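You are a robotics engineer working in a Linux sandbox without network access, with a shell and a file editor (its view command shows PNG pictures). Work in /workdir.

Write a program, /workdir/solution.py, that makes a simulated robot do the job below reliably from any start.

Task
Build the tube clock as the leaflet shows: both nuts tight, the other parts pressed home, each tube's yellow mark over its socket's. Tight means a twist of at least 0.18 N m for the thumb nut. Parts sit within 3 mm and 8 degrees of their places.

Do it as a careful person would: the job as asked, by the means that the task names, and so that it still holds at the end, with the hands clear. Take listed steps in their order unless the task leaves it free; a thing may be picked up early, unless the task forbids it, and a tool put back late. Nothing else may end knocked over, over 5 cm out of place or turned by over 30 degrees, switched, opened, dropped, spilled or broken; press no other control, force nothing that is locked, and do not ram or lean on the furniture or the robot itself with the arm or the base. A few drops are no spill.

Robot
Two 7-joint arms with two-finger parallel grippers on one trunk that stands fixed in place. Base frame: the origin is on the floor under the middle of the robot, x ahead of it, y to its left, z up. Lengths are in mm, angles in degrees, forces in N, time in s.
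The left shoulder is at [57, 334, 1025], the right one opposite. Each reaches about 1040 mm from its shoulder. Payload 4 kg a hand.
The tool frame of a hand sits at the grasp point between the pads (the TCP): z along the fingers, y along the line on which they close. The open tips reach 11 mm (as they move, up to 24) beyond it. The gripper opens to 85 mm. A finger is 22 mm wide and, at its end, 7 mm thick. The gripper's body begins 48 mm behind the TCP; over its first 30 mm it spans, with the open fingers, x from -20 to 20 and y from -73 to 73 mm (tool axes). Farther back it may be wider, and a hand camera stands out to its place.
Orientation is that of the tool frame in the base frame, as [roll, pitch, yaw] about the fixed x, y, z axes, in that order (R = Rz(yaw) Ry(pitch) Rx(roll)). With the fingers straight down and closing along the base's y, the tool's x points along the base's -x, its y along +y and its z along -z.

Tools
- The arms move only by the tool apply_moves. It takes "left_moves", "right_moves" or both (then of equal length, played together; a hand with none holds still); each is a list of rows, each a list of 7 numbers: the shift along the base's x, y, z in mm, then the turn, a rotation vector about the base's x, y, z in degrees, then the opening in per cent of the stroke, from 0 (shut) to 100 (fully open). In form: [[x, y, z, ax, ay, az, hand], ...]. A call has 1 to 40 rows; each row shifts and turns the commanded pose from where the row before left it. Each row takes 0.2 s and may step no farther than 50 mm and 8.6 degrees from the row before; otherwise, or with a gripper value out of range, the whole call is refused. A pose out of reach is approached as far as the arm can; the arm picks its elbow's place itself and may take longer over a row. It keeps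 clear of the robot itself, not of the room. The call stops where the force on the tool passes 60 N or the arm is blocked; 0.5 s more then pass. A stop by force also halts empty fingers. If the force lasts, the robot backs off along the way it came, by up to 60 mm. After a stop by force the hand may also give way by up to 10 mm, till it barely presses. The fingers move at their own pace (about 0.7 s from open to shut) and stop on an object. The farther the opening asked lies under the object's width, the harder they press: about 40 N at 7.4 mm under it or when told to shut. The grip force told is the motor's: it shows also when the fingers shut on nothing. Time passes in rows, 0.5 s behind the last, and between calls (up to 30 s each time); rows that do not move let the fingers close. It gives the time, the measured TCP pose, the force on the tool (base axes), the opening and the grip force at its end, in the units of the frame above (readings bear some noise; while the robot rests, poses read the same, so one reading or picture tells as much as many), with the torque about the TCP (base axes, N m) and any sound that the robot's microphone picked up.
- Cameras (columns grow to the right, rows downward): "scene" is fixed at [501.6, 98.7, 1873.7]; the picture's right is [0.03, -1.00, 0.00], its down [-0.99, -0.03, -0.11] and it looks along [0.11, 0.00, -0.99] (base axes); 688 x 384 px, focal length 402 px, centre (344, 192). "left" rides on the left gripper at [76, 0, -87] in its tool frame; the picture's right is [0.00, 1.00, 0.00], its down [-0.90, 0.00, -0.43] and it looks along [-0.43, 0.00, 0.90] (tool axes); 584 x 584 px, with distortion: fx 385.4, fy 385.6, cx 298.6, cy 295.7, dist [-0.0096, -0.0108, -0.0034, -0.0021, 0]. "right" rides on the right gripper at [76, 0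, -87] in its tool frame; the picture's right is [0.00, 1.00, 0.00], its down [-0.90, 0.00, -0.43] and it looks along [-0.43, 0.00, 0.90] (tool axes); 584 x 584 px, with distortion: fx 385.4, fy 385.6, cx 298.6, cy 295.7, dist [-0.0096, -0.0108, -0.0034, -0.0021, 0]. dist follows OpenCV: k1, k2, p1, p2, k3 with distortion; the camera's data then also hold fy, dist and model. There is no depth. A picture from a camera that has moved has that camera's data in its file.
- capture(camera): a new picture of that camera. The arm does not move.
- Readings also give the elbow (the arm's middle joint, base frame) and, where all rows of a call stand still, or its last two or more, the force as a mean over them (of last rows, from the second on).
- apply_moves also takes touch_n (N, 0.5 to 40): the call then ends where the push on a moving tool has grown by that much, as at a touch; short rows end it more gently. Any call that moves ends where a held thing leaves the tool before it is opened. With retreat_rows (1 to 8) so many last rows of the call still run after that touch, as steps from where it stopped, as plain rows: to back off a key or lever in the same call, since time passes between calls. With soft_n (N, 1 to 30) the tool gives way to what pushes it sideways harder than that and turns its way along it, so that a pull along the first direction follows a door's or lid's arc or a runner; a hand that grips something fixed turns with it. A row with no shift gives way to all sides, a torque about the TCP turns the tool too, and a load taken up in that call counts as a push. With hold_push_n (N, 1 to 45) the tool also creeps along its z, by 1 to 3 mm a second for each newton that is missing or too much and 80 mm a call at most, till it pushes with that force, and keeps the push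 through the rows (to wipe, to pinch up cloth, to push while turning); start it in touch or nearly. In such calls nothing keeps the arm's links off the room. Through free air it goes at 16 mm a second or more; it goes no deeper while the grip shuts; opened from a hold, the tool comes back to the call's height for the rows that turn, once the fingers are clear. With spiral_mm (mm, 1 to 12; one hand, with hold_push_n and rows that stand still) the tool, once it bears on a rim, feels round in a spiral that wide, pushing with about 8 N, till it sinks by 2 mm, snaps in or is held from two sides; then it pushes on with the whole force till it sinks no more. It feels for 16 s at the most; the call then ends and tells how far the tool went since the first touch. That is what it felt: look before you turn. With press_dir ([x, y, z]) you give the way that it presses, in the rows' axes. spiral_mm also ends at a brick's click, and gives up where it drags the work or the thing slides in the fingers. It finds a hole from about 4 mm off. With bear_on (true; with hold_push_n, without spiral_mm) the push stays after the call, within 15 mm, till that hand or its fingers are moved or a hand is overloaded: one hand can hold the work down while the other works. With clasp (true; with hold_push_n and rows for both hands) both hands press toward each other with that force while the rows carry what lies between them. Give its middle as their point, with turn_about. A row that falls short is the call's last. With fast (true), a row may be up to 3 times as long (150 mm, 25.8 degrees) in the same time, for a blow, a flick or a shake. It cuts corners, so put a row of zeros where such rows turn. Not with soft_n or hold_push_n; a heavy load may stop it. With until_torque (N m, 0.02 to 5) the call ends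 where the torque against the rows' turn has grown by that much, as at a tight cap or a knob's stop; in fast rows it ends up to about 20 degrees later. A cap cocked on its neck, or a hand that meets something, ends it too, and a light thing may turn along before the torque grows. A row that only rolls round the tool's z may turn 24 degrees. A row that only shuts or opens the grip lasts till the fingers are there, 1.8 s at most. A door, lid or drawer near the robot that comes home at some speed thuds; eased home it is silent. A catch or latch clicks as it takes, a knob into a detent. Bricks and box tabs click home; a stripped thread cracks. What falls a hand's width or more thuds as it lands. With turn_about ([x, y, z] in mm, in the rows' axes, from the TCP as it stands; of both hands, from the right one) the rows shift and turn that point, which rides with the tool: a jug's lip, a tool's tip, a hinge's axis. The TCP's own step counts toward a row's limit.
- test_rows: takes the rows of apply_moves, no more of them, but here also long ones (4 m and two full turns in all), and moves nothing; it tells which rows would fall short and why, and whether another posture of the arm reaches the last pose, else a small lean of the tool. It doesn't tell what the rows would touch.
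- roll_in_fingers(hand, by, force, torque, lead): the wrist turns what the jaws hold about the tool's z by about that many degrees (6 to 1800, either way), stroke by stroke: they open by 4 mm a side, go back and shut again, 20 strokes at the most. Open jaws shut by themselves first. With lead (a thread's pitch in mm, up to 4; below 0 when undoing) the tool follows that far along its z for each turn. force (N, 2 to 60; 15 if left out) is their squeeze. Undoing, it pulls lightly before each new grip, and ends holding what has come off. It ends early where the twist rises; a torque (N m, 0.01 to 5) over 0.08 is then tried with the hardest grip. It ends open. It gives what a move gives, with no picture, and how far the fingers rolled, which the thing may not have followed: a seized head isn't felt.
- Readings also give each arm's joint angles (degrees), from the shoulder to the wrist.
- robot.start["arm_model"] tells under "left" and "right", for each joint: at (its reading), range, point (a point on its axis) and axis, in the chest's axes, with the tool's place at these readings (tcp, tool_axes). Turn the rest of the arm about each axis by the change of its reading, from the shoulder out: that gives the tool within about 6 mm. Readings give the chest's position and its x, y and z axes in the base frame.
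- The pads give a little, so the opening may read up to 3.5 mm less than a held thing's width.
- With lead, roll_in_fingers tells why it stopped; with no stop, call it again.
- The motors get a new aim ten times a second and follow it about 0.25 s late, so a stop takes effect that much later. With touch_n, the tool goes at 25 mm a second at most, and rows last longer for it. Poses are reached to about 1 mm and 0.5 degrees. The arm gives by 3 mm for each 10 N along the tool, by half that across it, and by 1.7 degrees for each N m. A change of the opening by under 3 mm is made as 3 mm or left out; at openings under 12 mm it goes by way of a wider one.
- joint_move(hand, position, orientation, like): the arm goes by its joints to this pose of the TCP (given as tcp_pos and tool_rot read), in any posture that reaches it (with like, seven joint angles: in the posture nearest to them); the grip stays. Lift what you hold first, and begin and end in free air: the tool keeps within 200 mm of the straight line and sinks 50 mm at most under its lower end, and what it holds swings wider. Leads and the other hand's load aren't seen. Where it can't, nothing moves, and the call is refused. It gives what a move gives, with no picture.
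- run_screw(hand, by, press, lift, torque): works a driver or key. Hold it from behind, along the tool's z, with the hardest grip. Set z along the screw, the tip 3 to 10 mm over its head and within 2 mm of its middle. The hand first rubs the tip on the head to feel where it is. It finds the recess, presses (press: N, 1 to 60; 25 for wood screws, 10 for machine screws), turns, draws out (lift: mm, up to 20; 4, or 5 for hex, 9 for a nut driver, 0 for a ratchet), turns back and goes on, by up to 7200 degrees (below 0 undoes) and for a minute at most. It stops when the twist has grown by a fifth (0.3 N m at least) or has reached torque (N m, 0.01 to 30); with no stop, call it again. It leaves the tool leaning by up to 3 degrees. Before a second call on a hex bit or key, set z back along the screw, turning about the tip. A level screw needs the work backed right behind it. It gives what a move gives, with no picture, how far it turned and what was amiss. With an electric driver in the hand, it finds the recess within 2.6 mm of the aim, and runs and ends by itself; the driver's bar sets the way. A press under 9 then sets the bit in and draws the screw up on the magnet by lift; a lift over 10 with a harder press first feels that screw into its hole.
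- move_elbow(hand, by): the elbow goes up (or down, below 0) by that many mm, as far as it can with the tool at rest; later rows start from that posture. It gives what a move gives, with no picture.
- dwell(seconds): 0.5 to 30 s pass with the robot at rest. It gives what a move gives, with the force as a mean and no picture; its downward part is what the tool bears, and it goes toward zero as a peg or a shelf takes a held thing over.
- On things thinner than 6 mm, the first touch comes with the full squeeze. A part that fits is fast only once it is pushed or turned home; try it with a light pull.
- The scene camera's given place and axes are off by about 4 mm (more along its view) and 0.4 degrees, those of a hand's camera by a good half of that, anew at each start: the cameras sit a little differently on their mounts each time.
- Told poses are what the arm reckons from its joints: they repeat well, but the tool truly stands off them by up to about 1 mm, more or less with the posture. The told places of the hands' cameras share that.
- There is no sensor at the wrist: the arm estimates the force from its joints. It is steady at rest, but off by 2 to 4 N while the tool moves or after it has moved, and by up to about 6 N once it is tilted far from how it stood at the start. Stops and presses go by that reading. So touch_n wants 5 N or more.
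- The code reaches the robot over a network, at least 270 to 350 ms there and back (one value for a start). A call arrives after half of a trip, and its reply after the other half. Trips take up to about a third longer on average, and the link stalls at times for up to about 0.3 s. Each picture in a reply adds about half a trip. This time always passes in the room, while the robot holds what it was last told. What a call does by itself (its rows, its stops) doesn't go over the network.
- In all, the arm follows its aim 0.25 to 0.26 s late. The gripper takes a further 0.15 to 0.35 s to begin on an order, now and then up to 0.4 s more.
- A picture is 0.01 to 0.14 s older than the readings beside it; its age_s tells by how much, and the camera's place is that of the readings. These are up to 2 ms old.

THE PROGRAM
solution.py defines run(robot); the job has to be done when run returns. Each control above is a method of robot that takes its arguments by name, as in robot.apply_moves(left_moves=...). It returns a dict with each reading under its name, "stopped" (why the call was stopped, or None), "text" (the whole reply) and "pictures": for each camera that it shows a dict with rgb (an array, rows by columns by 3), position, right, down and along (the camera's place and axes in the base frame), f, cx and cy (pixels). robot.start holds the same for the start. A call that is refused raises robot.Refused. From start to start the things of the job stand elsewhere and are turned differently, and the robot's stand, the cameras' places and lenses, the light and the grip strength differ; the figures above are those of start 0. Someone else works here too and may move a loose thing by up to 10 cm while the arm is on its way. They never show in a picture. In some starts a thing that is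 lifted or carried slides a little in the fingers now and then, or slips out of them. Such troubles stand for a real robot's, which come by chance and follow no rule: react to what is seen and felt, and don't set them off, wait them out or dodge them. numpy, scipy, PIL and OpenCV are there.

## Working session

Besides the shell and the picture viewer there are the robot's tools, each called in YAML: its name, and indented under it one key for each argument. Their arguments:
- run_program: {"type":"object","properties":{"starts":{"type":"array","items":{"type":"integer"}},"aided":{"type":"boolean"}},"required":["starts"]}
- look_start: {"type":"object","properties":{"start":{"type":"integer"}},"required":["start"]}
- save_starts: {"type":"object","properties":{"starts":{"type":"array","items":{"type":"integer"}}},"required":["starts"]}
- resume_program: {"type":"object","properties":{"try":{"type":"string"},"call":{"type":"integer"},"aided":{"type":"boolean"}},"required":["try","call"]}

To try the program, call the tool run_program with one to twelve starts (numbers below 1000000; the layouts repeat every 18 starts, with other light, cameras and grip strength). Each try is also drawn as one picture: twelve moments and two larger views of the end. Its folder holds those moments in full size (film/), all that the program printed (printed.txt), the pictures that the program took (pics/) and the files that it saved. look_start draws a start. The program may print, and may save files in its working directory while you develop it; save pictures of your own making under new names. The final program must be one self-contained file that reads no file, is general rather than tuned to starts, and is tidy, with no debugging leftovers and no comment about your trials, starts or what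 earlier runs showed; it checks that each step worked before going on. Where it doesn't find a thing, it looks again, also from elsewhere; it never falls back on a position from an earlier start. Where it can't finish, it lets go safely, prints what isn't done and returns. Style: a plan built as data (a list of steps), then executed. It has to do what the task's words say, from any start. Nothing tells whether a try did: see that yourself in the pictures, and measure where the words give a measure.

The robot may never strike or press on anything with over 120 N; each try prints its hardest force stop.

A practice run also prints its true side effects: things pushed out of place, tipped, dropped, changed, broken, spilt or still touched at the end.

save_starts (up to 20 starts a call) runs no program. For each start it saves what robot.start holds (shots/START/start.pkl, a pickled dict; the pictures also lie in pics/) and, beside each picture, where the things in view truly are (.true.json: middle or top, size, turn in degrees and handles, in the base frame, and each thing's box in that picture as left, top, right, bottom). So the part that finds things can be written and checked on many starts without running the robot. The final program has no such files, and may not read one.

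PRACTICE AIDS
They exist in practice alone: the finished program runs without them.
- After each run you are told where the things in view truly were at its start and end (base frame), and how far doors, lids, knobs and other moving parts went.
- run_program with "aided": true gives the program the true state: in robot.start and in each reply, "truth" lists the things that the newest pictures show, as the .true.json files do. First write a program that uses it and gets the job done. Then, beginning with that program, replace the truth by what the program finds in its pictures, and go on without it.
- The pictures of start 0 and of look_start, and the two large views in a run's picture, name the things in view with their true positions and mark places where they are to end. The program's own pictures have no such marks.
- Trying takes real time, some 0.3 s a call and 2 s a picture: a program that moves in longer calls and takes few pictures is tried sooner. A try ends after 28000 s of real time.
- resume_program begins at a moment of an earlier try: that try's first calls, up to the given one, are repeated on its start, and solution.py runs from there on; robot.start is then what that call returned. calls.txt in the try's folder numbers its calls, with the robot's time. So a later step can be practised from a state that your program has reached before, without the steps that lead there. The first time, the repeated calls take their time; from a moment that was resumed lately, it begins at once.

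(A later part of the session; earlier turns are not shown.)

run_program:
  starts: [81,82,83,84,85,86,87,88,89,95]

```text
start 81: the program ran to its end; ended at 1771 s after 633 calls; force stops 0; side effects: none; picture: runs/034_start81/film.png
truly, at the start (base frame, mm): cover plate middle [717.0, -170.0, 776.0], turned -90.0 degrees; driver module middle [531.0, 11.0, 770.0], turned 160.0 degrees; timer module middle [609.0, -331.0, 757.0], turned -168.0 degrees; power module middle [653.0, -276.0, 773.0], turned -18.0 degrees; thumb nut middle [557.0, 159.0, 769.0], turned -138.0 degrees; setting knob middle [596.0, -283.0, 770.0], turned 86.0 degrees; colon lamp middle [562.0, 314.0, 793.0], turned -90.0 degrees; thumb nut middle [511.0, -159.0, 769.0], turned -18.0 degrees; setting knob middle [544.0, -218.0, 770.0], turned -158.0 degrees; colon lamp middle [632.0, 314.0, 793.0], turned -90.0 degrees; number tube middle [598.0, 405.0, 772.0], turned -88.0 degrees; number tube middle [703.0, 351.0, 772.0], turned 120.0 degrees; number tube middle [668.0, 383.0, 772.0], turned -31.0 degrees; number tube middle [723.0, 303.0, 772.0], turned 1.0 degrees; number tube middle [568.0, 114.0, 772.0], turned 131.0 degrees; number tube middle [551.0, 269.0, 772.0], turned -150.0 degrees
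truly, at the end (base frame, mm): cover plate middle [689.0, 100.0, 822.0], turned -90.0 degrees; driver module middle [689.0, 163.0, 802.0], turned -90.0 degrees; timer module middle [689.0, 100.0, 802.0], turned -90.0 degrees; power module middle [689.0, 37.0, 805.0], turned -90.0 degrees; thumb nut middle [689.0, -8.0, 832.0], turned 15.0 degrees; setting knob middle [689.0, 69.0, 835.0], turned -105.0 degrees; colon lamp middle [632.0, 56.0, 821.0], turned 147.0 degrees; thumb nut middle [689.0, 208.0, 832.0], turned -14.0 degrees; setting knob middle [689.0, 131.0, 835.0], turned 173.0 degrees; colon lamp middle [632.0, 144.0, 821.0], turned -143.0 degrees; number tube middle [632.0, -2.0, 829.0], turned -89.0 degrees; number tube middle [632.0, 174.0, 829.0], turned -88.0 degrees; number tube middle [632.0, 203.0, 829.0], turned -90.0 degrees; number tube middle [632.0, 115.0, 829.0], turned -90.0 degrees; number tube middle [632.0, 27.0, 829.0], turned -89.0 degrees; number tube middle [632.0, 86.0, 829.0], turned -87.0 degrees
truly, parts that move: blue press top turns from 0 (shut) to 20 (open) degrees: 0 at the start, 0 to 0 on the way, 0 at the end
1609 s, tube 5: the tube has shifted in the fingers
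The clock is built.

start 82: the program ran to its end; ended at 1104 s after 369 calls; force stops 0; side effects: none; picture: runs/034_start82/film.png
truly, at the start (base frame, mm): cover plate middle [767.0, -220.0, 776.0], turned -90.0 degrees; driver module middle [810.0, 47.0, 770.0], turned 104.0 degrees; timer module middle [563.0, -18.0, 769.0], turned 162.0 degrees; power module middle [558.0, -286.0, 773.0], turned -67.0 degrees; thumb nut middle [697.0, -273.0, 769.0], turned 64.0 degrees; setting knob middle [701.0, -397.0, 758.0], turned 11.0 degrees; colon lamp middle [612.0, 264.0, 793.0], turned -90.0 degrees; thumb nut middle [822.0, -35.0, 762.0], turned -72.0 degrees; setting knob middle [617.0, -310.0, 770.0], turned -31.0 degrees; colon lamp middle [682.0, 264.0, 793.0], turned -90.0 degrees; number tube middle [597.0, 183.0, 772.0], turned -107.0 degrees; number tube middle [654.0, 346.0, 772.0], turned -15.0 degrees; number tube middle [578.0, 434.0, 772.0], turned 142.0 degrees; number tube middle [759.0, 492.0, 760.0], turned -118.0 degrees; number tube middle [711.0, 327.0, 772.0], turned 173.0 degrees; number tube middle [680.0, 216.0, 772.0], turned -111.0 degrees
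truly, at the end (base frame, mm): cover plate middle [710.0, 48.0, 822.0], turned -90.0 degrees; power module middle [710.0, -14.0, 805.0], turned -90.0 degrees; thumb nut middle [712.0, 157.0, 832.0], turned -120.0 degrees; setting knob middle [701.0, -397.0, 758.0], turned 11.0 degrees; thumb nut middle [822.0, -35.0, 761.0], turned -72.0 degrees; setting knob middle [617.0, -310.0, 770.0], turned -31.0 degrees; number tube middle [592.0, 184.0, 772.0], turned -108.0 degrees; number tube middle [655.0, 346.0, 772.0], turned -3.0 degrees; number tube middle [578.0, 434.0, 772.0], turned 142.0 degrees; number tube middle [759.0, 492.0, 760.0], turned -118.0 degrees; number tube middle [711.0, 327.0, 772.0], turned 173.0 degrees; number tube middle [680.0, 216.0, 772.0], turned -111.0 degrees; blue press top middle [681.0, -443.0, 850.0], turned to 0.0 degrees (shut 0.0, open 20.0); gel bottle cap middle [681.0, -443.0, 836.0], turned 154.0 degrees; hand gel bottle middle [681.0, -443.0, 794.0], turned 154.0 degrees
truly, parts that move: blue press top turns from 0 (shut) to 20 (open) degrees: 0 at the start, 0 to 0 on the way, 0 at the end
389 s, thumb nut 1: the nut isn't where it was
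699 s, thumb nut 2: the nut isn't where it was
813 s, thumb nut 2: the nut lies where the fingers can't get at it
836 s, thumb nut 2: the nut lies where the fingers can't get at it
859 s, thumb nut 2: the nut lies where the fingers can't get at it
883 s, thumb nut 2: the nut lies where the fingers can't get at it
910 s, thumb nut 2: the nut lies where the fingers can't get at it
938 s, thumb nut 2: the nut lies where the fingers can't get at it
967 s, thumb nut 2: the nut lies where the fingers can't get at it
999 s, thumb nut 2: the nut lies where the fingers can't get at it
1027 s, thumb nut 2: the nut lies where the fingers can't get at it
1053 s, thumb nut 2: the nut lies where the fingers can't get at it
1083 s, thumb nut 2: the nut lies where the fingers can't get at it
Giving up, as the step 'thumb nut 2' failed 12 times. Not done: thumb nut 2, knob 1, knob 2, lamp 1, lamp 2, tube 1, tube 2, tube 3, tube 4, tube 5, tube 6.

start 83: the program ran to its end; ended at 1776 s after 646 calls; force stops 0; side effects: none; picture: runs/034_start83/film.png
truly, at the start (base frame, mm): cover plate middle [667.0, -170.0, 776.0], turned -90.0 degrees; driver module middle [516.0, -244.0, 770.0], turned 175.0 degrees; timer module middle [609.0, -307.0, 769.0], turned -39.0 degrees; power module middle [543.0, -345.0, 760.0], turned 152.0 degrees; thumb nut middle [574.0, -68.0, 769.0], turned 57.0 degrees; setting knob middle [582.0, -191.0, 770.0], turned -34.0 degrees; colon lamp middle [512.0, 314.0, 793.0], turned -90.0 degrees; thumb nut middle [493.0, -7.0, 769.0], turned 104.0 degrees; setting knob middle [598.0, -242.0, 770.0], turned 9.0 degrees; colon lamp middle [582.0, 314.0, 793.0], turned -90.0 degrees; number tube middle [667.0, 485.0, 772.0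], turned -109.0 degrees; number tube middle [680.0, 333.0, 772.0], turned -118.0 degrees; number tube middle [476.0, 409.0, 772.0], turned 174.0 degrees; number tube middle [484.0, 160.0, 772.0], turned -16.0 degrees; number tube middle [536.0, 544.0, 762.0], turned -3.0 degrees; number tube middle [665.0, 431.0, 772.0], turned -15.0 degrees
truly, at the end (base frame, mm): cover plate middle [639.0, 100.0, 822.0], turned -90.0 degrees; timer module middle [639.0, 100.0, 802.0], turned -90.0 degrees; power module middle [639.0, 37.0, 805.0], turned -90.0 degrees; thumb nut middle [639.0, -8.0, 832.0], turned -128.0 degrees; setting knob middle [639.0, 131.0, 835.0], turned -99.0 degrees; colon lamp middle [582.0, 144.0, 821.0], turned -94.0 degrees; thumb nut middle [638.0, 208.0, 832.0], turned -12.0 degrees; setting knob middle [639.0, 69.0, 835.0], turned -96.0 degrees; colon lamp middle [582.0, 56.0, 821.0], turned -124.0 degrees; number tube middle [582.0, 114.0, 829.0], turned -91.0 degrees; number tube middle [582.0, 26.0, 829.0], turned -90.0 degrees; number tube middle [582.0, -3.0, 829.0], turned -90.0 degrees; number tube middle [581.0, 202.0, 829.0], turned -89.0 degrees; number tube middle [581.0, 173.0, 829.0], turned -90.0 degrees; number tube middle [582.0, 85.0, 829.0], turned -92.0 degrees; blue press top middle [581.0, -393.0, 850.0], turned to 0.0 degrees (shut 0.0, open 20.0)
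truly, parts that move: blue press top turns from 0 (shut) to 20 (open) degrees: 0 at the start, 0 to 0 on the way, 0 at the end
100 s, driver module: the fingers missed the driver
The clock is built.

start 84: the program ran to its end; ended at 1741 s after 652 calls; force stops 0; side effects: none; picture: runs/034_start84/film.png
truly, at the start (base frame, mm): cover plate middle [717.0, -220.0, 776.0], turned -90.0 degrees; driver module middle [548.0, 180.0, 770.0], turned -121.0 degrees; timer module middle [529.0, -367.0, 764.0], turned -22.0 degrees; power module middle [666.0, -155.0, 773.0], turned -97.0 degrees; thumb nut middle [512.0, 129.0, 769.0], turned -65.0 degrees; setting knob middle [530.0, -264.0, 770.0], turned 83.0 degrees; colon lamp middle [562.0, 264.0, 793.0], turned -90.0 degrees; thumb nut middle [508.0, -132.0, 769.0], turned 144.0 degrees; setting knob middle [571.0, -102.0, 770.0], turned 157.0 degrees; colon lamp middle [632.0, 264.0, 793.0], turned -90.0 degrees; number tube middle [684.0, 395.0, 772.0], turned -79.0 degrees; number tube middle [728.0, 378.0, 772.0], turned -73.0 degrees; number tube middle [505.0, 438.0, 771.0], turned 84.0 degrees; number tube middle [703.0, 239.0, 772.0], turned -42.0 degrees; number tube middle [566.0, 124.0, 772.0], turned -111.0 degrees; number tube middle [641.0, 228.0, 772.0], turned -102.0 degrees
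truly, at the end (base frame, mm): cover plate middle [689.0, 51.0, 822.0], turned -90.0 degrees; driver module middle [689.0, 113.0, 802.0], turned -90.0 degrees; timer module middle [689.0, 50.0, 802.0], turned -90.0 degrees; power module middle [689.0, -13.0, 805.0], turned -90.0 degrees; thumb nut middle [689.0, -58.0, 832.0], turned -101.0 degrees; setting knob middle [689.0, 19.0, 835.0], turned -24.0 degrees; colon lamp middle [632.0, 94.0, 821.0], turned -7.0 degrees; thumb nut middle [689.0, 158.0, 832.0], turned -53.0 degrees; setting knob middle [689.0, 81.0, 835.0], turned -1.0 degrees; colon lamp middle [632.0, 6.0, 821.0], turned 48.0 degrees; number tube middle [632.0, 64.0, 829.0], turned -92.0 degrees; number tube middle [632.0, 35.0, 829.0], turned -92.0 degrees; number tube middle [632.0, 123.0, 829.0], turned -92.0 degrees; number tube middle [632.0, -24.0, 829.0], turned -92.0 degrees; number tube middle [632.0, 152.0, 829.0], turned -89.0 degrees; number tube middle [632.0, -53.0, 829.0], turned -89.0 degrees
1242 s, tube 2: the tube has shifted in the fingers
1315 s, tube 2: the tube has shifted in the fingers
The clock is built.

start 85: the program ran to its end; ended at 1985 s after 724 calls; force stops 0; side effects: none; picture: runs/034_start85/film.png
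truly, at the start (base frame, mm): cover plate middle [717.0, -220.0, 776.0], turned -90.0 degrees; driver module middle [769.0, -51.0, 767.0], turned 35.0 degrees; timer module middle [533.0, -139.0, 769.0], turned 117.0 degrees; power module middle [514.0, -375.0, 767.0], turned 82.0 degrees; thumb nut middle [547.0, 5.0, 769.0], turned -144.0 degrees; setting knob middle [622.0, -180.0, 770.0], turned -172.0 degrees; colon lamp middle [562.0, 264.0, 793.0], turned -90.0 degrees; thumb nut middle [750.0, 33.0, 769.0], turned -150.0 degrees; setting knob middle [659.0, -316.0, 770.0], turned 38.0 degrees; colon lamp middle [632.0, 264.0, 793.0], turned -90.0 degrees; number tube middle [692.0, 445.0, 772.0], turned -53.0 degrees; number tube middle [691.0, 223.0, 772.0], turned -180.0 degrees; number tube middle [592.0, 388.0, 772.0], turned 0.0 degrees; number tube middle [735.0, 318.0, 772.0], turned 106.0 degrees; number tube middle [519.0, 77.0, 772.0], turned -179.0 degrees; number tube middle [700.0, 341.0, 772.0], turned 91.0 degrees
truly, at the end (base frame, mm): cover plate middle [690.0, 50.0, 822.0], turned -90.0 degrees; driver module middle [689.0, 113.0, 802.0], turned -90.0 degrees; timer module middle [689.0, 50.0, 802.0], turned -90.0 degrees; power module middle [689.0, -13.0, 805.0], turned -90.0 degrees; thumb nut middle [689.0, 158.0, 832.0], turned -53.0 degrees; setting knob middle [689.0, 81.0, 835.0], turned 134.0 degrees; colon lamp middle [632.0, 94.0, 821.0], turned -108.0 degrees; thumb nut middle [689.0, -58.0, 832.0], turned -24.0 degrees; setting knob middle [689.0, 19.0, 835.0], turned -131.0 degrees; colon lamp middle [632.0, 6.0, 821.0], turned -95.0 degrees; number tube middle [632.0, 124.0, 829.0], turned -93.0 degrees; number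 tube middle [632.0, 65.0, 829.0], turned -91.0 degrees; number tube middle [632.0, -52.0, 829.0], turned -89.0 degrees; number tube middle [632.0, -23.0, 829.0], turned -87.0 degrees; number tube middle [632.0, 153.0, 829.0], turned -90.0 degrees; number tube middle [632.0, 36.0, 829.0], turned -87.0 degrees
truly, parts that move: blue press top turns from 0 (shut) to 20 (open) degrees: 0 at the start, 0 to 0 on the way, 0 at the end
253 s, power module: the power isn't where it was
348 s, cover plate: the plate isn't in the right hand as it should be
The clock is built.

start 86: the program ran to its end; ended at 1376 s after 633 calls; force stops 0; side effects: none; picture: runs/034_start86/film.png
truly, at the start (base frame, mm): cover plate middle [717.0, -270.0, 776.0], turned -90.0 degrees; driver module middle [540.0, -200.0, 770.0], turned 9.0 degrees; timer module middle [530.0, -63.0, 769.0], turned 13.0 degrees; power module middle [650.0, -207.0, 773.0], turned -128.0 degrees; thumb nut middle [575.0, -156.0, 769.0], turned 0.0 degrees; setting knob middle [564.0, -409.0, 770.0], turned 15.0 degrees; colon lamp middle [562.0, 214.0, 793.0], turned -90.0 degrees; thumb nut middle [520.0, -291.0, 769.0], turned 166.0 degrees; setting knob middle [514.0, -366.0, 770.0], turned 99.0 degrees; colon lamp middle [632.0, 214.0, 793.0], turned -90.0 degrees; number tube middle [711.0, 162.0, 772.0], turned 175.0 degrees; number tube middle [730.0, 317.0, 772.0], turned -38.0 degrees; number tube middle [557.0, 143.0, 772.0], turned -179.0 degrees; number tube middle [598.0, 322.0, 772.0], turned 159.0 degrees; number tube middle [709.0, 241.0, 772.0], turned -73.0 degrees; number tube middle [580.0, 369.0, 784.0], turned -84.0 degrees
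truly, at the end (base frame, mm): cover plate middle [739.0, -139.0, 779.0], turned -91.0 degrees; driver module middle [689.0, 63.0, 802.0], turned -90.0 degrees; timer module middle [689.0, 0.0, 802.0], turned -89.0 degrees; power module middle [689.0, -63.0, 805.0], turned -90.0 degrees; thumb nut middle [575.0, -156.0, 769.0], turned 0.0 degrees; setting knob middle [564.0, -409.0, 770.0], turned 15.0 degrees; colon lamp middle [562.0, 214.0, 793.0], turned -90.0 degrees; thumb nut middle [520.0, -291.0, 769.0], turned 166.0 degrees; setting knob middle [514.0, -366.0, 770.0], turned 99.0 degrees; colon lamp middle [632.0, 214.0, 793.0], turned -90.0 degrees; number tube middle [710.0, 162.0, 772.0], turned -173.0 degrees; number tube middle [730.0, 317.0, 772.0], turned -38.0 degrees; number tube middle [557.0, 143.0, 772.0], turned -179.0 degrees; number tube middle [598.0, 322.0, 772.0], turned 159.0 degrees; number tube middle [709.0, 241.0, 772.0], turned -73.0 degrees; number tube middle [580.0, 369.0, 783.0], turned -85.0 degrees
truly, parts that move: blue press top turns from 0 (shut) to 20 (open) degrees: 0 at the start, 0 to 0 on the way, 0 at the end
307 s, cover plate: the plate isn't in the right hand as it should be
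414 s, cover plate: the plate isn't where it was
518 s, cover plate: the plate isn't where it was
618 s, cover plate: the plate isn't where it was
721 s, cover plate: the plate isn't where it was
818 s, cover plate: the plate isn't where it was
918 s, cover plate: the plate isn't where it was
1017 s, cover plate: the plate isn't where it was
1116 s, cover plate: the plate isn't where it was
1175 s, cover plate: no plate is to be seen
1252 s, cover plate: no plate is to be seen
1369 s, cover plate: the plate isn't where it was
Giving up, as the step 'cover plate' failed 12 times. Not done: cover plate, thumb nut 1, thumb nut 2, knob 1, knob 2, lamp 1, lamp 2, tube 1, tube 2, tube 3, tube 4, tube 5, tube 6.

start 87: the program ran to its end; ended at 2063 s after 786 calls; force stops 0; side effects: none; picture: runs/034_start87/film.png
truly, at the start (base frame, mm): cover plate middle [717.0, -170.0, 776.0], turned -90.0 degrees; driver module middle [557.0, -278.0, 770.0], turned -1.0 degrees; timer module middle [662.0, -161.0, 769.0], turned 15.0 degrees; power module middle [603.0, -247.0, 773.0], turned 0.0 degrees; thumb nut middle [614.0, -154.0, 769.0], turned -107.0 degrees; setting knob middle [568.0, 6.0, 770.0], turned 174.0 degrees; colon lamp middle [562.0, 314.0, 793.0], turned -90.0 degrees; thumb nut middle [774.0, 103.0, 759.0], turned -67.0 degrees; setting knob middle [531.0, -192.0, 770.0], turned 37.0 degrees; colon lamp middle [632.0, 314.0, 793.0], turned -90.0 degrees; number tube middle [518.0, 396.0, 772.0], turned -128.0 degrees; number tube middle [692.0, 484.0, 772.0], turned -109.0 degrees; number tube middle [748.0, 388.0, 772.0], turned 106.0 degrees; number tube middle [570.0, 245.0, 772.0], turned -57.0 degrees; number tube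 middle [667.0, 317.0, 772.0], turned -11.0 degrees; number tube middle [648.0, 263.0, 772.0], turned -99.0 degrees
truly, at the end (base frame, mm): cover plate middle [693.0, 103.0, 822.0], turned -91.0 degrees; driver module middle [695.0, 165.0, 802.0], turned -91.0 degrees; timer module middle [693.0, 102.0, 802.0], turned -91.0 degrees; power module middle [692.0, 39.0, 805.0], turned -91.0 degrees; thumb nut middle [696.0, 210.0, 832.0], turned -121.0 degrees; setting knob middle [693.0, 71.0, 835.0], turned -164.0 degrees; colon lamp middle [635.0, 59.0, 821.0], turned -124.0 degrees; thumb nut middle [691.0, -6.0, 832.0], turned 125.0 degrees; setting knob middle [694.0, 133.0, 835.0], turned 65.0 degrees; colon lamp middle [638.0, 147.0, 821.0], turned 112.0 degrees; number tube middle [637.0, 118.0, 829.0], turned -95.0 degrees; number tube middle [638.0, 177.0, 829.0], turned -93.0 degrees; number tube middle [636.0, 89.0, 829.0], turned -94.0 degrees; number tube middle [635.0, 30.0, 829.0], turned -93.0 degrees; number tube middle [634.0, 1.0, 829.0], turned -94.0 degrees; number tube middle [639.0, 206.0, 829.0], turned -89.0 degrees
truly, parts that move: blue press top turns from 0 (shut) to 20 (open) degrees: 0 at the start, 0 to 0 on the way, 0 at the end
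1482 s, tube 2: the tube has shifted in the fingers
1738 s, tube 4: the tube has shifted in the fingers
1852 s, tube 5: the tube has shifted in the fingers
The clock is built.

start 88: the program ran to its end; ended at 1838 s after 662 calls; force stops 0; side effects: none; picture: runs/034_start88/film.png
truly, at the start (base frame, mm): cover plate middle [717.0, -220.0, 776.0], turned -90.0 degrees; driver module middle [573.0, -5.0, 770.0], turned -111.0 degrees; timer module middle [566.0, -140.0, 769.0], turned 84.0 degrees; power module middle [603.0, -327.0, 773.0], turned -52.0 degrees; thumb nut middle [755.0, -69.0, 769.0], turned 20.0 degrees; setting knob middle [666.0, -113.0, 770.0], turned 118.0 degrees; colon lamp middle [562.0, 264.0, 793.0], turned -90.0 degrees; thumb nut middle [507.0, -254.0, 769.0], turned -149.0 degrees; setting knob middle [532.0, -4.0, 770.0], turned 89.0 degrees; colon lamp middle [632.0, 264.0, 793.0], turned -90.0 degrees; number tube middle [529.0, 116.0, 772.0], turned -53.0 degrees; number tube middle [562.0, 160.0, 772.0], turned -64.0 degrees; number tube middle [702.0, 348.0, 772.0], turned -130.0 degrees; number tube middle [717.0, 386.0, 772.0], turned -97.0 degrees; number tube middle [510.0, 284.0, 772.0], turned 106.0 degrees; number tube middle [740.0, 237.0, 772.0], turned -2.0 degrees
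truly, at the end (base frame, mm): cover plate middle [688.0, 51.0, 822.0], turned -90.0 degrees; driver module middle [689.0, 114.0, 802.0], turned -90.0 degrees; timer module middle [689.0, 51.0, 802.0], turned -90.0 degrees; thumb nut middle [688.0, -57.0, 832.0], turned -115.0 degrees; setting knob middle [688.0, 20.0, 835.0], turned 150.0 degrees; colon lamp middle [632.0, 95.0, 821.0], turned 163.0 degrees; thumb nut middle [689.0, 159.0, 832.0], turned 85.0 degrees; setting knob middle [689.0, 82.0, 835.0], turned -99.0 degrees; colon lamp middle [631.0, 7.0, 821.0], turned 28.0 degrees; number tube middle [632.0, 65.0, 829.0], turned -89.0 degrees; number tube middle [632.0, 124.0, 829.0], turned -88.0 degrees; number tube middle [631.0, -23.0, 829.0], turned -90.0 degrees; number tube middle [632.0, 36.0, 829.0], turned -89.0 degrees; number tube middle [632.0, 153.0, 829.0], turned -89.0 degrees; number tube middle [631.0, -52.0, 829.0], turned -87.0 degrees; blue press top middle [631.0, -443.0, 850.0], turned to 0.0 degrees (shut 0.0, open 20.0)
truly, parts that move: blue press top turns from 0 (shut) to 20 (open) degrees: 0 at the start, 0 to 0 on the way, 0 at the end
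211 s, power module: the power isn't in the right hand as it should be
380 s, thumb nut 1: the fingers missed the nut
The clock is built.

start 89: the program ran to its end; ended at 1780 s after 651 calls; force stops 0; side effects: none; picture: runs/034_start89/film.png
truly, at the start (base frame, mm): cover plate middle [717.0, -220.0, 776.0], turned -90.0 degrees; driver module middle [521.0, -270.0, 770.0], turned 148.0 degrees; timer module middle [633.0, -258.0, 769.0], turned -44.0 degrees; power module middle [670.0, -411.0, 760.0], turned 2.0 degrees; thumb nut middle [567.0, -53.0, 769.0], turned 149.0 degrees; setting knob middle [508.0, -107.0, 770.0], turned -106.0 degrees; colon lamp middle [562.0, 264.0, 793.0], turned -90.0 degrees; thumb nut middle [601.0, -109.0, 769.0], turned 68.0 degrees; setting knob middle [549.0, -4.0, 770.0], turned -13.0 degrees; colon lamp middle [632.0, 264.0, 793.0], turned -90.0 degrees; number tube middle [708.0, 211.0, 772.0], turned -60.0 degrees; number tube middle [519.0, 149.0, 772.0], turned 16.0 degrees; number tube middle [728.0, 341.0, 772.0], turned -23.0 degrees; number tube middle [795.0, 145.0, 760.0], turned -29.0 degrees; number tube middle [518.0, 422.0, 772.0], turned 27.0 degrees; number tube middle [509.0, 0.0, 772.0], turned 19.0 degrees
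truly, at the end (base frame, mm): cover plate middle [689.0, 51.0, 822.0], turned -90.0 degrees; timer module middle [689.0, 50.0, 802.0], turned -91.0 degrees; thumb nut middle [689.0, -58.0, 832.0], turned 23.0 degrees; setting knob middle [689.0, 81.0, 835.0], turned -136.0 degrees; thumb nut middle [689.0, 158.0, 832.0], turned 178.0 degrees; setting knob middle [689.0, 19.0, 835.0], turned -94.0 degrees; colon lamp middle [632.0, 6.0, 821.0], turned 78.0 degrees; number tube middle [632.0, -53.0, 829.0], turned -88.0 degrees; number tube middle [632.0, 123.0, 829.0], turned -89.0 degrees; number tube middle [632.0, 64.0, 829.0], turned -89.0 degrees; number tube middle [632.0, -24.0, 829.0], turned -87.0 degrees; number tube middle [632.0, 35.0, 829.0], turned -88.0 degrees; number tube middle [632.0, 152.0, 829.0], turned -89.0 degrees; blue press top middle [631.0, -443.0, 850.0], turned to 0.0 degrees (shut 0.0, open 20.0); gel bottle cap middle [631.0, -443.0, 836.0], turned 154.0 degrees; hand gel bottle middle [631.0, -443.0, 794.0], turned 154.0 degrees
truly, parts that move: blue press top turns from 0 (shut) to 20 (open) degrees: 0 at the start, 0 to 0 on the way, 0 at the end
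161 s, timer module: the timer isn't in the right hand as it should be
1275 s, tube 2: the tube has shifted in the fingers
The clock is built.

start 95: the program ran to its end; ended at 2059 s after 771 calls; force stops 0; side effects: none; picture: runs/034_start95/film.png
truly, at the start (base frame, mm): cover plate middle [767.0, -220.0, 776.0], turned -90.0 degrees; driver module middle [583.0, -3.0, 770.0], turned 46.0 degrees; timer module middle [674.0, -140.0, 769.0], turned -106.0 degrees; power module middle [655.0, -384.0, 759.0], turned 25.0 degrees; thumb nut middle [560.0, -274.0, 769.0], turned -137.0 degrees; setting knob middle [636.0, -261.0, 770.0], turned 139.0 degrees; colon lamp middle [612.0, 264.0, 793.0], turned -90.0 degrees; thumb nut middle [574.0, -155.0, 769.0], turned 25.0 degrees; setting knob middle [626.0, -187.0, 770.0], turned 70.0 degrees; colon lamp middle [682.0, 264.0, 793.0], turned -90.0 degrees; number tube middle [790.0, 305.0, 772.0], turned -149.0 degrees; number tube middle [715.0, 296.0, 772.0], turned 3.0 degrees; number tube middle [822.0, 196.0, 767.0], turned -8.0 degrees; number tube middle [740.0, 238.0, 772.0], turned 5.0 degrees; number tube middle [584.0, 136.0, 772.0], turned -105.0 degrees; number tube middle [809.0, 476.0, 766.0], turned 39.0 degrees
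truly, at the end (base frame, mm): cover plate middle [703.0, 48.0, 822.0], turned -90.0 degrees; timer module middle [704.0, 49.0, 802.0], turned -90.0 degrees; thumb nut middle [704.0, -59.0, 832.0], turned 58.0 degrees; setting knob middle [704.0, 18.0, 835.0], turned -90.0 degrees; colon lamp middle [647.0, 93.0, 821.0], turned -50.0 degrees; thumb nut middle [705.0, 157.0, 832.0], turned 69.0 degrees; setting knob middle [704.0, 80.0, 835.0], turned 53.0 degrees; colon lamp middle [647.0, 5.0, 821.0], turned -46.0 degrees; number tube middle [648.0, 123.0, 829.0], turned -89.0 degrees; number tube middle [647.0, 35.0, 829.0], turned -92.0 degrees; number tube middle [647.0, -53.0, 829.0], turned -88.0 degrees; number tube middle [647.0, 64.0, 829.0], turned -89.0 degrees; number tube middle [648.0, 152.0, 829.0], turned -89.0 degrees; number tube middle [647.0, -24.0, 829.0], turned -89.0 degrees; blue press top middle [681.0, -443.0, 850.0], turned to 0.0 degrees (shut 0.0, open 20.0); gel bottle cap middle [681.0, -443.0, 836.0], turned 154.0 degrees
truly, parts that move: blue press top turns from 0 (shut) to 20 (open) degrees: 0 at the start, 0 to 0 on the way, 0 at the end
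1878 s, tube 6: something is in the way of the fingers at the tube
The clock is built.
```

```bash
cd /workdir; python3 dev/caps.py 034_start86 280 530 6 280 | tail -50 | cut -c1-70; cp pics/a.png pics/b.png; python3 dev/caps.py 034_start82 680 870 6 280 | cut -c1-70
```

```text
271 271
135 290.5 163_right.png [718.2, -245.5, 979.1]
137 293.3 165_right.png [717.9, -208.7, 930.0]
142 301.0 170_right.png [717.7, -206.7, 913.7]
149 317.3 178_right.png [676.9, -104.7, 1010.3]
151 320.0 180_right.png [674.6, -17.5, 1011.8]
154 327.9 184_right.png [580.6, -528.6, 1058.4]
156 330.8 186_right.png [580.0, -379.8, 1059.2]
158 333.1 188_right.png [580.7, -219.5, 1059.2]
160 335.3 190_right.png [580.1, -59.9, 1058.7]
162 338.5 192_right.png [770.8, -59.0, 1059.2]
164 341.5 194_right.png [770.9, -218.1, 1058.7]
166 343.8 197_right.png [770.5, -378.2, 1058.2]
168 346.2 199_right.png [770.6, -527.9, 1058.6]
171 351.9 202_left.png [580.2, 549.6, 1059.1]
173 354.1 204_left.png [580.1, 389.5, 1059.3]
175 356.4 206_left.png [580.1, 229.5, 1059.3]
177 358.6 208_left.png [580.1, 69.9, 1059.5]
179 361.0 210_left.png [770.3, 69.8, 1059.3]
181 363.4 213_left.png [770.2, 230.1, 1059.8]
183 365.6 215_left.png [770.0, 389.8, 1059.4]
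185 368.6 217_left.png [770.5, 548.4, 1059.9]
188 405.7 221_right.png [715.6, -180.8, 1008.7]
190 408.0 223_right.png [716.1, -89.9, 1010.1]
192 414.8 225_right.png [731.5, -188.9, 999.3]
197 425.8 231_right.png [718.9, -183.1, 1008.8]
199 428.0 233_right.png [718.0, -91.5, 1009.9]
202 436.7 236_right.png [580.3, -529.3, 1060.1]
204 439.1 238_right.png [580.4, -379.8, 1059.9]
206 441.3 240_right.png [581.0, -219.7, 1059.5]
208 443.5 242_right.png [580.4, -59.4, 1059.6]
210 446.0 244_right.png [770.7, -60.0, 1059.4]
212 449.0 247_right.png [771.4, -219.3, 1059.3]
214 451.2 249_right.png [771.2, -379.6, 1059.0]
216 454.2 251_right.png [771.5, -528.1, 1060.1]
219 460.6 254_left.png [579.8, 549.6, 1060.5]
221 463.6 256_left.png [580.2, 389.9, 1059.7]
223 465.9 258_left.png [580.0, 229.9, 1059.7]
225 468.1 260_left.png [580.1, 70.0, 1059.4]
227 470.5 262_left.png [770.3, 70.3, 1059.2]
229 472.7 265_left.png [770.5, 230.6, 1059.5]
231 475.7 267_left.png [770.0, 388.5, 1059.6]
233 478.1 269_left.png [770.0, 548.6, 1059.6]
236 515.7 273_right.png [735.8, -161.4, 1003.1]
238 518.6 275_right.png [742.1, -159.2, 949.2]
243 529.8 280_right.png [723.7, -184.4, 1009.8]
135 135
243 694.7 285_left.png [764.6, 108.4, 965.2]
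245 699.6 287_left.png [860.4, 553.5, 999.6]
250 709.5 292_left.png [873.0, 503.5, 1010.8]
252 712.3 294_left.png [865.7, 591.2, 1009.0]
255 726.5 297_right.png [579.6, -530.6, 1060.3]
257 728.9 300_right.png [579.0, -379.9, 1061.0]
259 731.1 302_right.png [579.3, -220.1, 1060.1]
261 734.0 304_right.png [579.6, -61.2, 1061.0]
263 736.5 306_right.png [768.8, -61.4, 1060.2]
265 738.8 308_right.png [769.6, -221.4, 1060.8]
267 741.1 310_right.png [769.7, -381.7, 1060.4]
269 743.2 312_right.png [769.5, -531.7, 1060.1]
272 749.0 315_left.png [580.5, 550.2, 1059.1]
274 751.8 317_left.png [580.2, 391.0, 1059.5]
276 753.9 319_left.png [580.3, 230.8, 1058.9]
278 756.3 321_left.png [580.0, 71.3, 1059.2]
280 758.7 323_left.png [770.1, 71.6, 1058.5]
282 761.0 325_left.png [770.1, 231.0, 1059.3]
284 763.2 327_left.png [770.0, 391.2, 1058.7]
286 766.2 329_left.png [770.7, 549.6, 1060.3]
288 801.3 332_left.png [828.2, -1.9, 980.4]
291 811.2 335_right.png [801.7, -83.3, 1011.8]
293 813.4 337_right.png [802.0, 9.5, 1009.8]
298 833.7 342_right.png [802.2, -78.6, 1009.0]
300 836.3 344_right.png [800.7, 10.0, 1011.9]
306 857.9 351_right.png [799.3, -78.2, 1008.8]
308 859.8 353_right.png [799.9, 11.7, 1010.5]
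```

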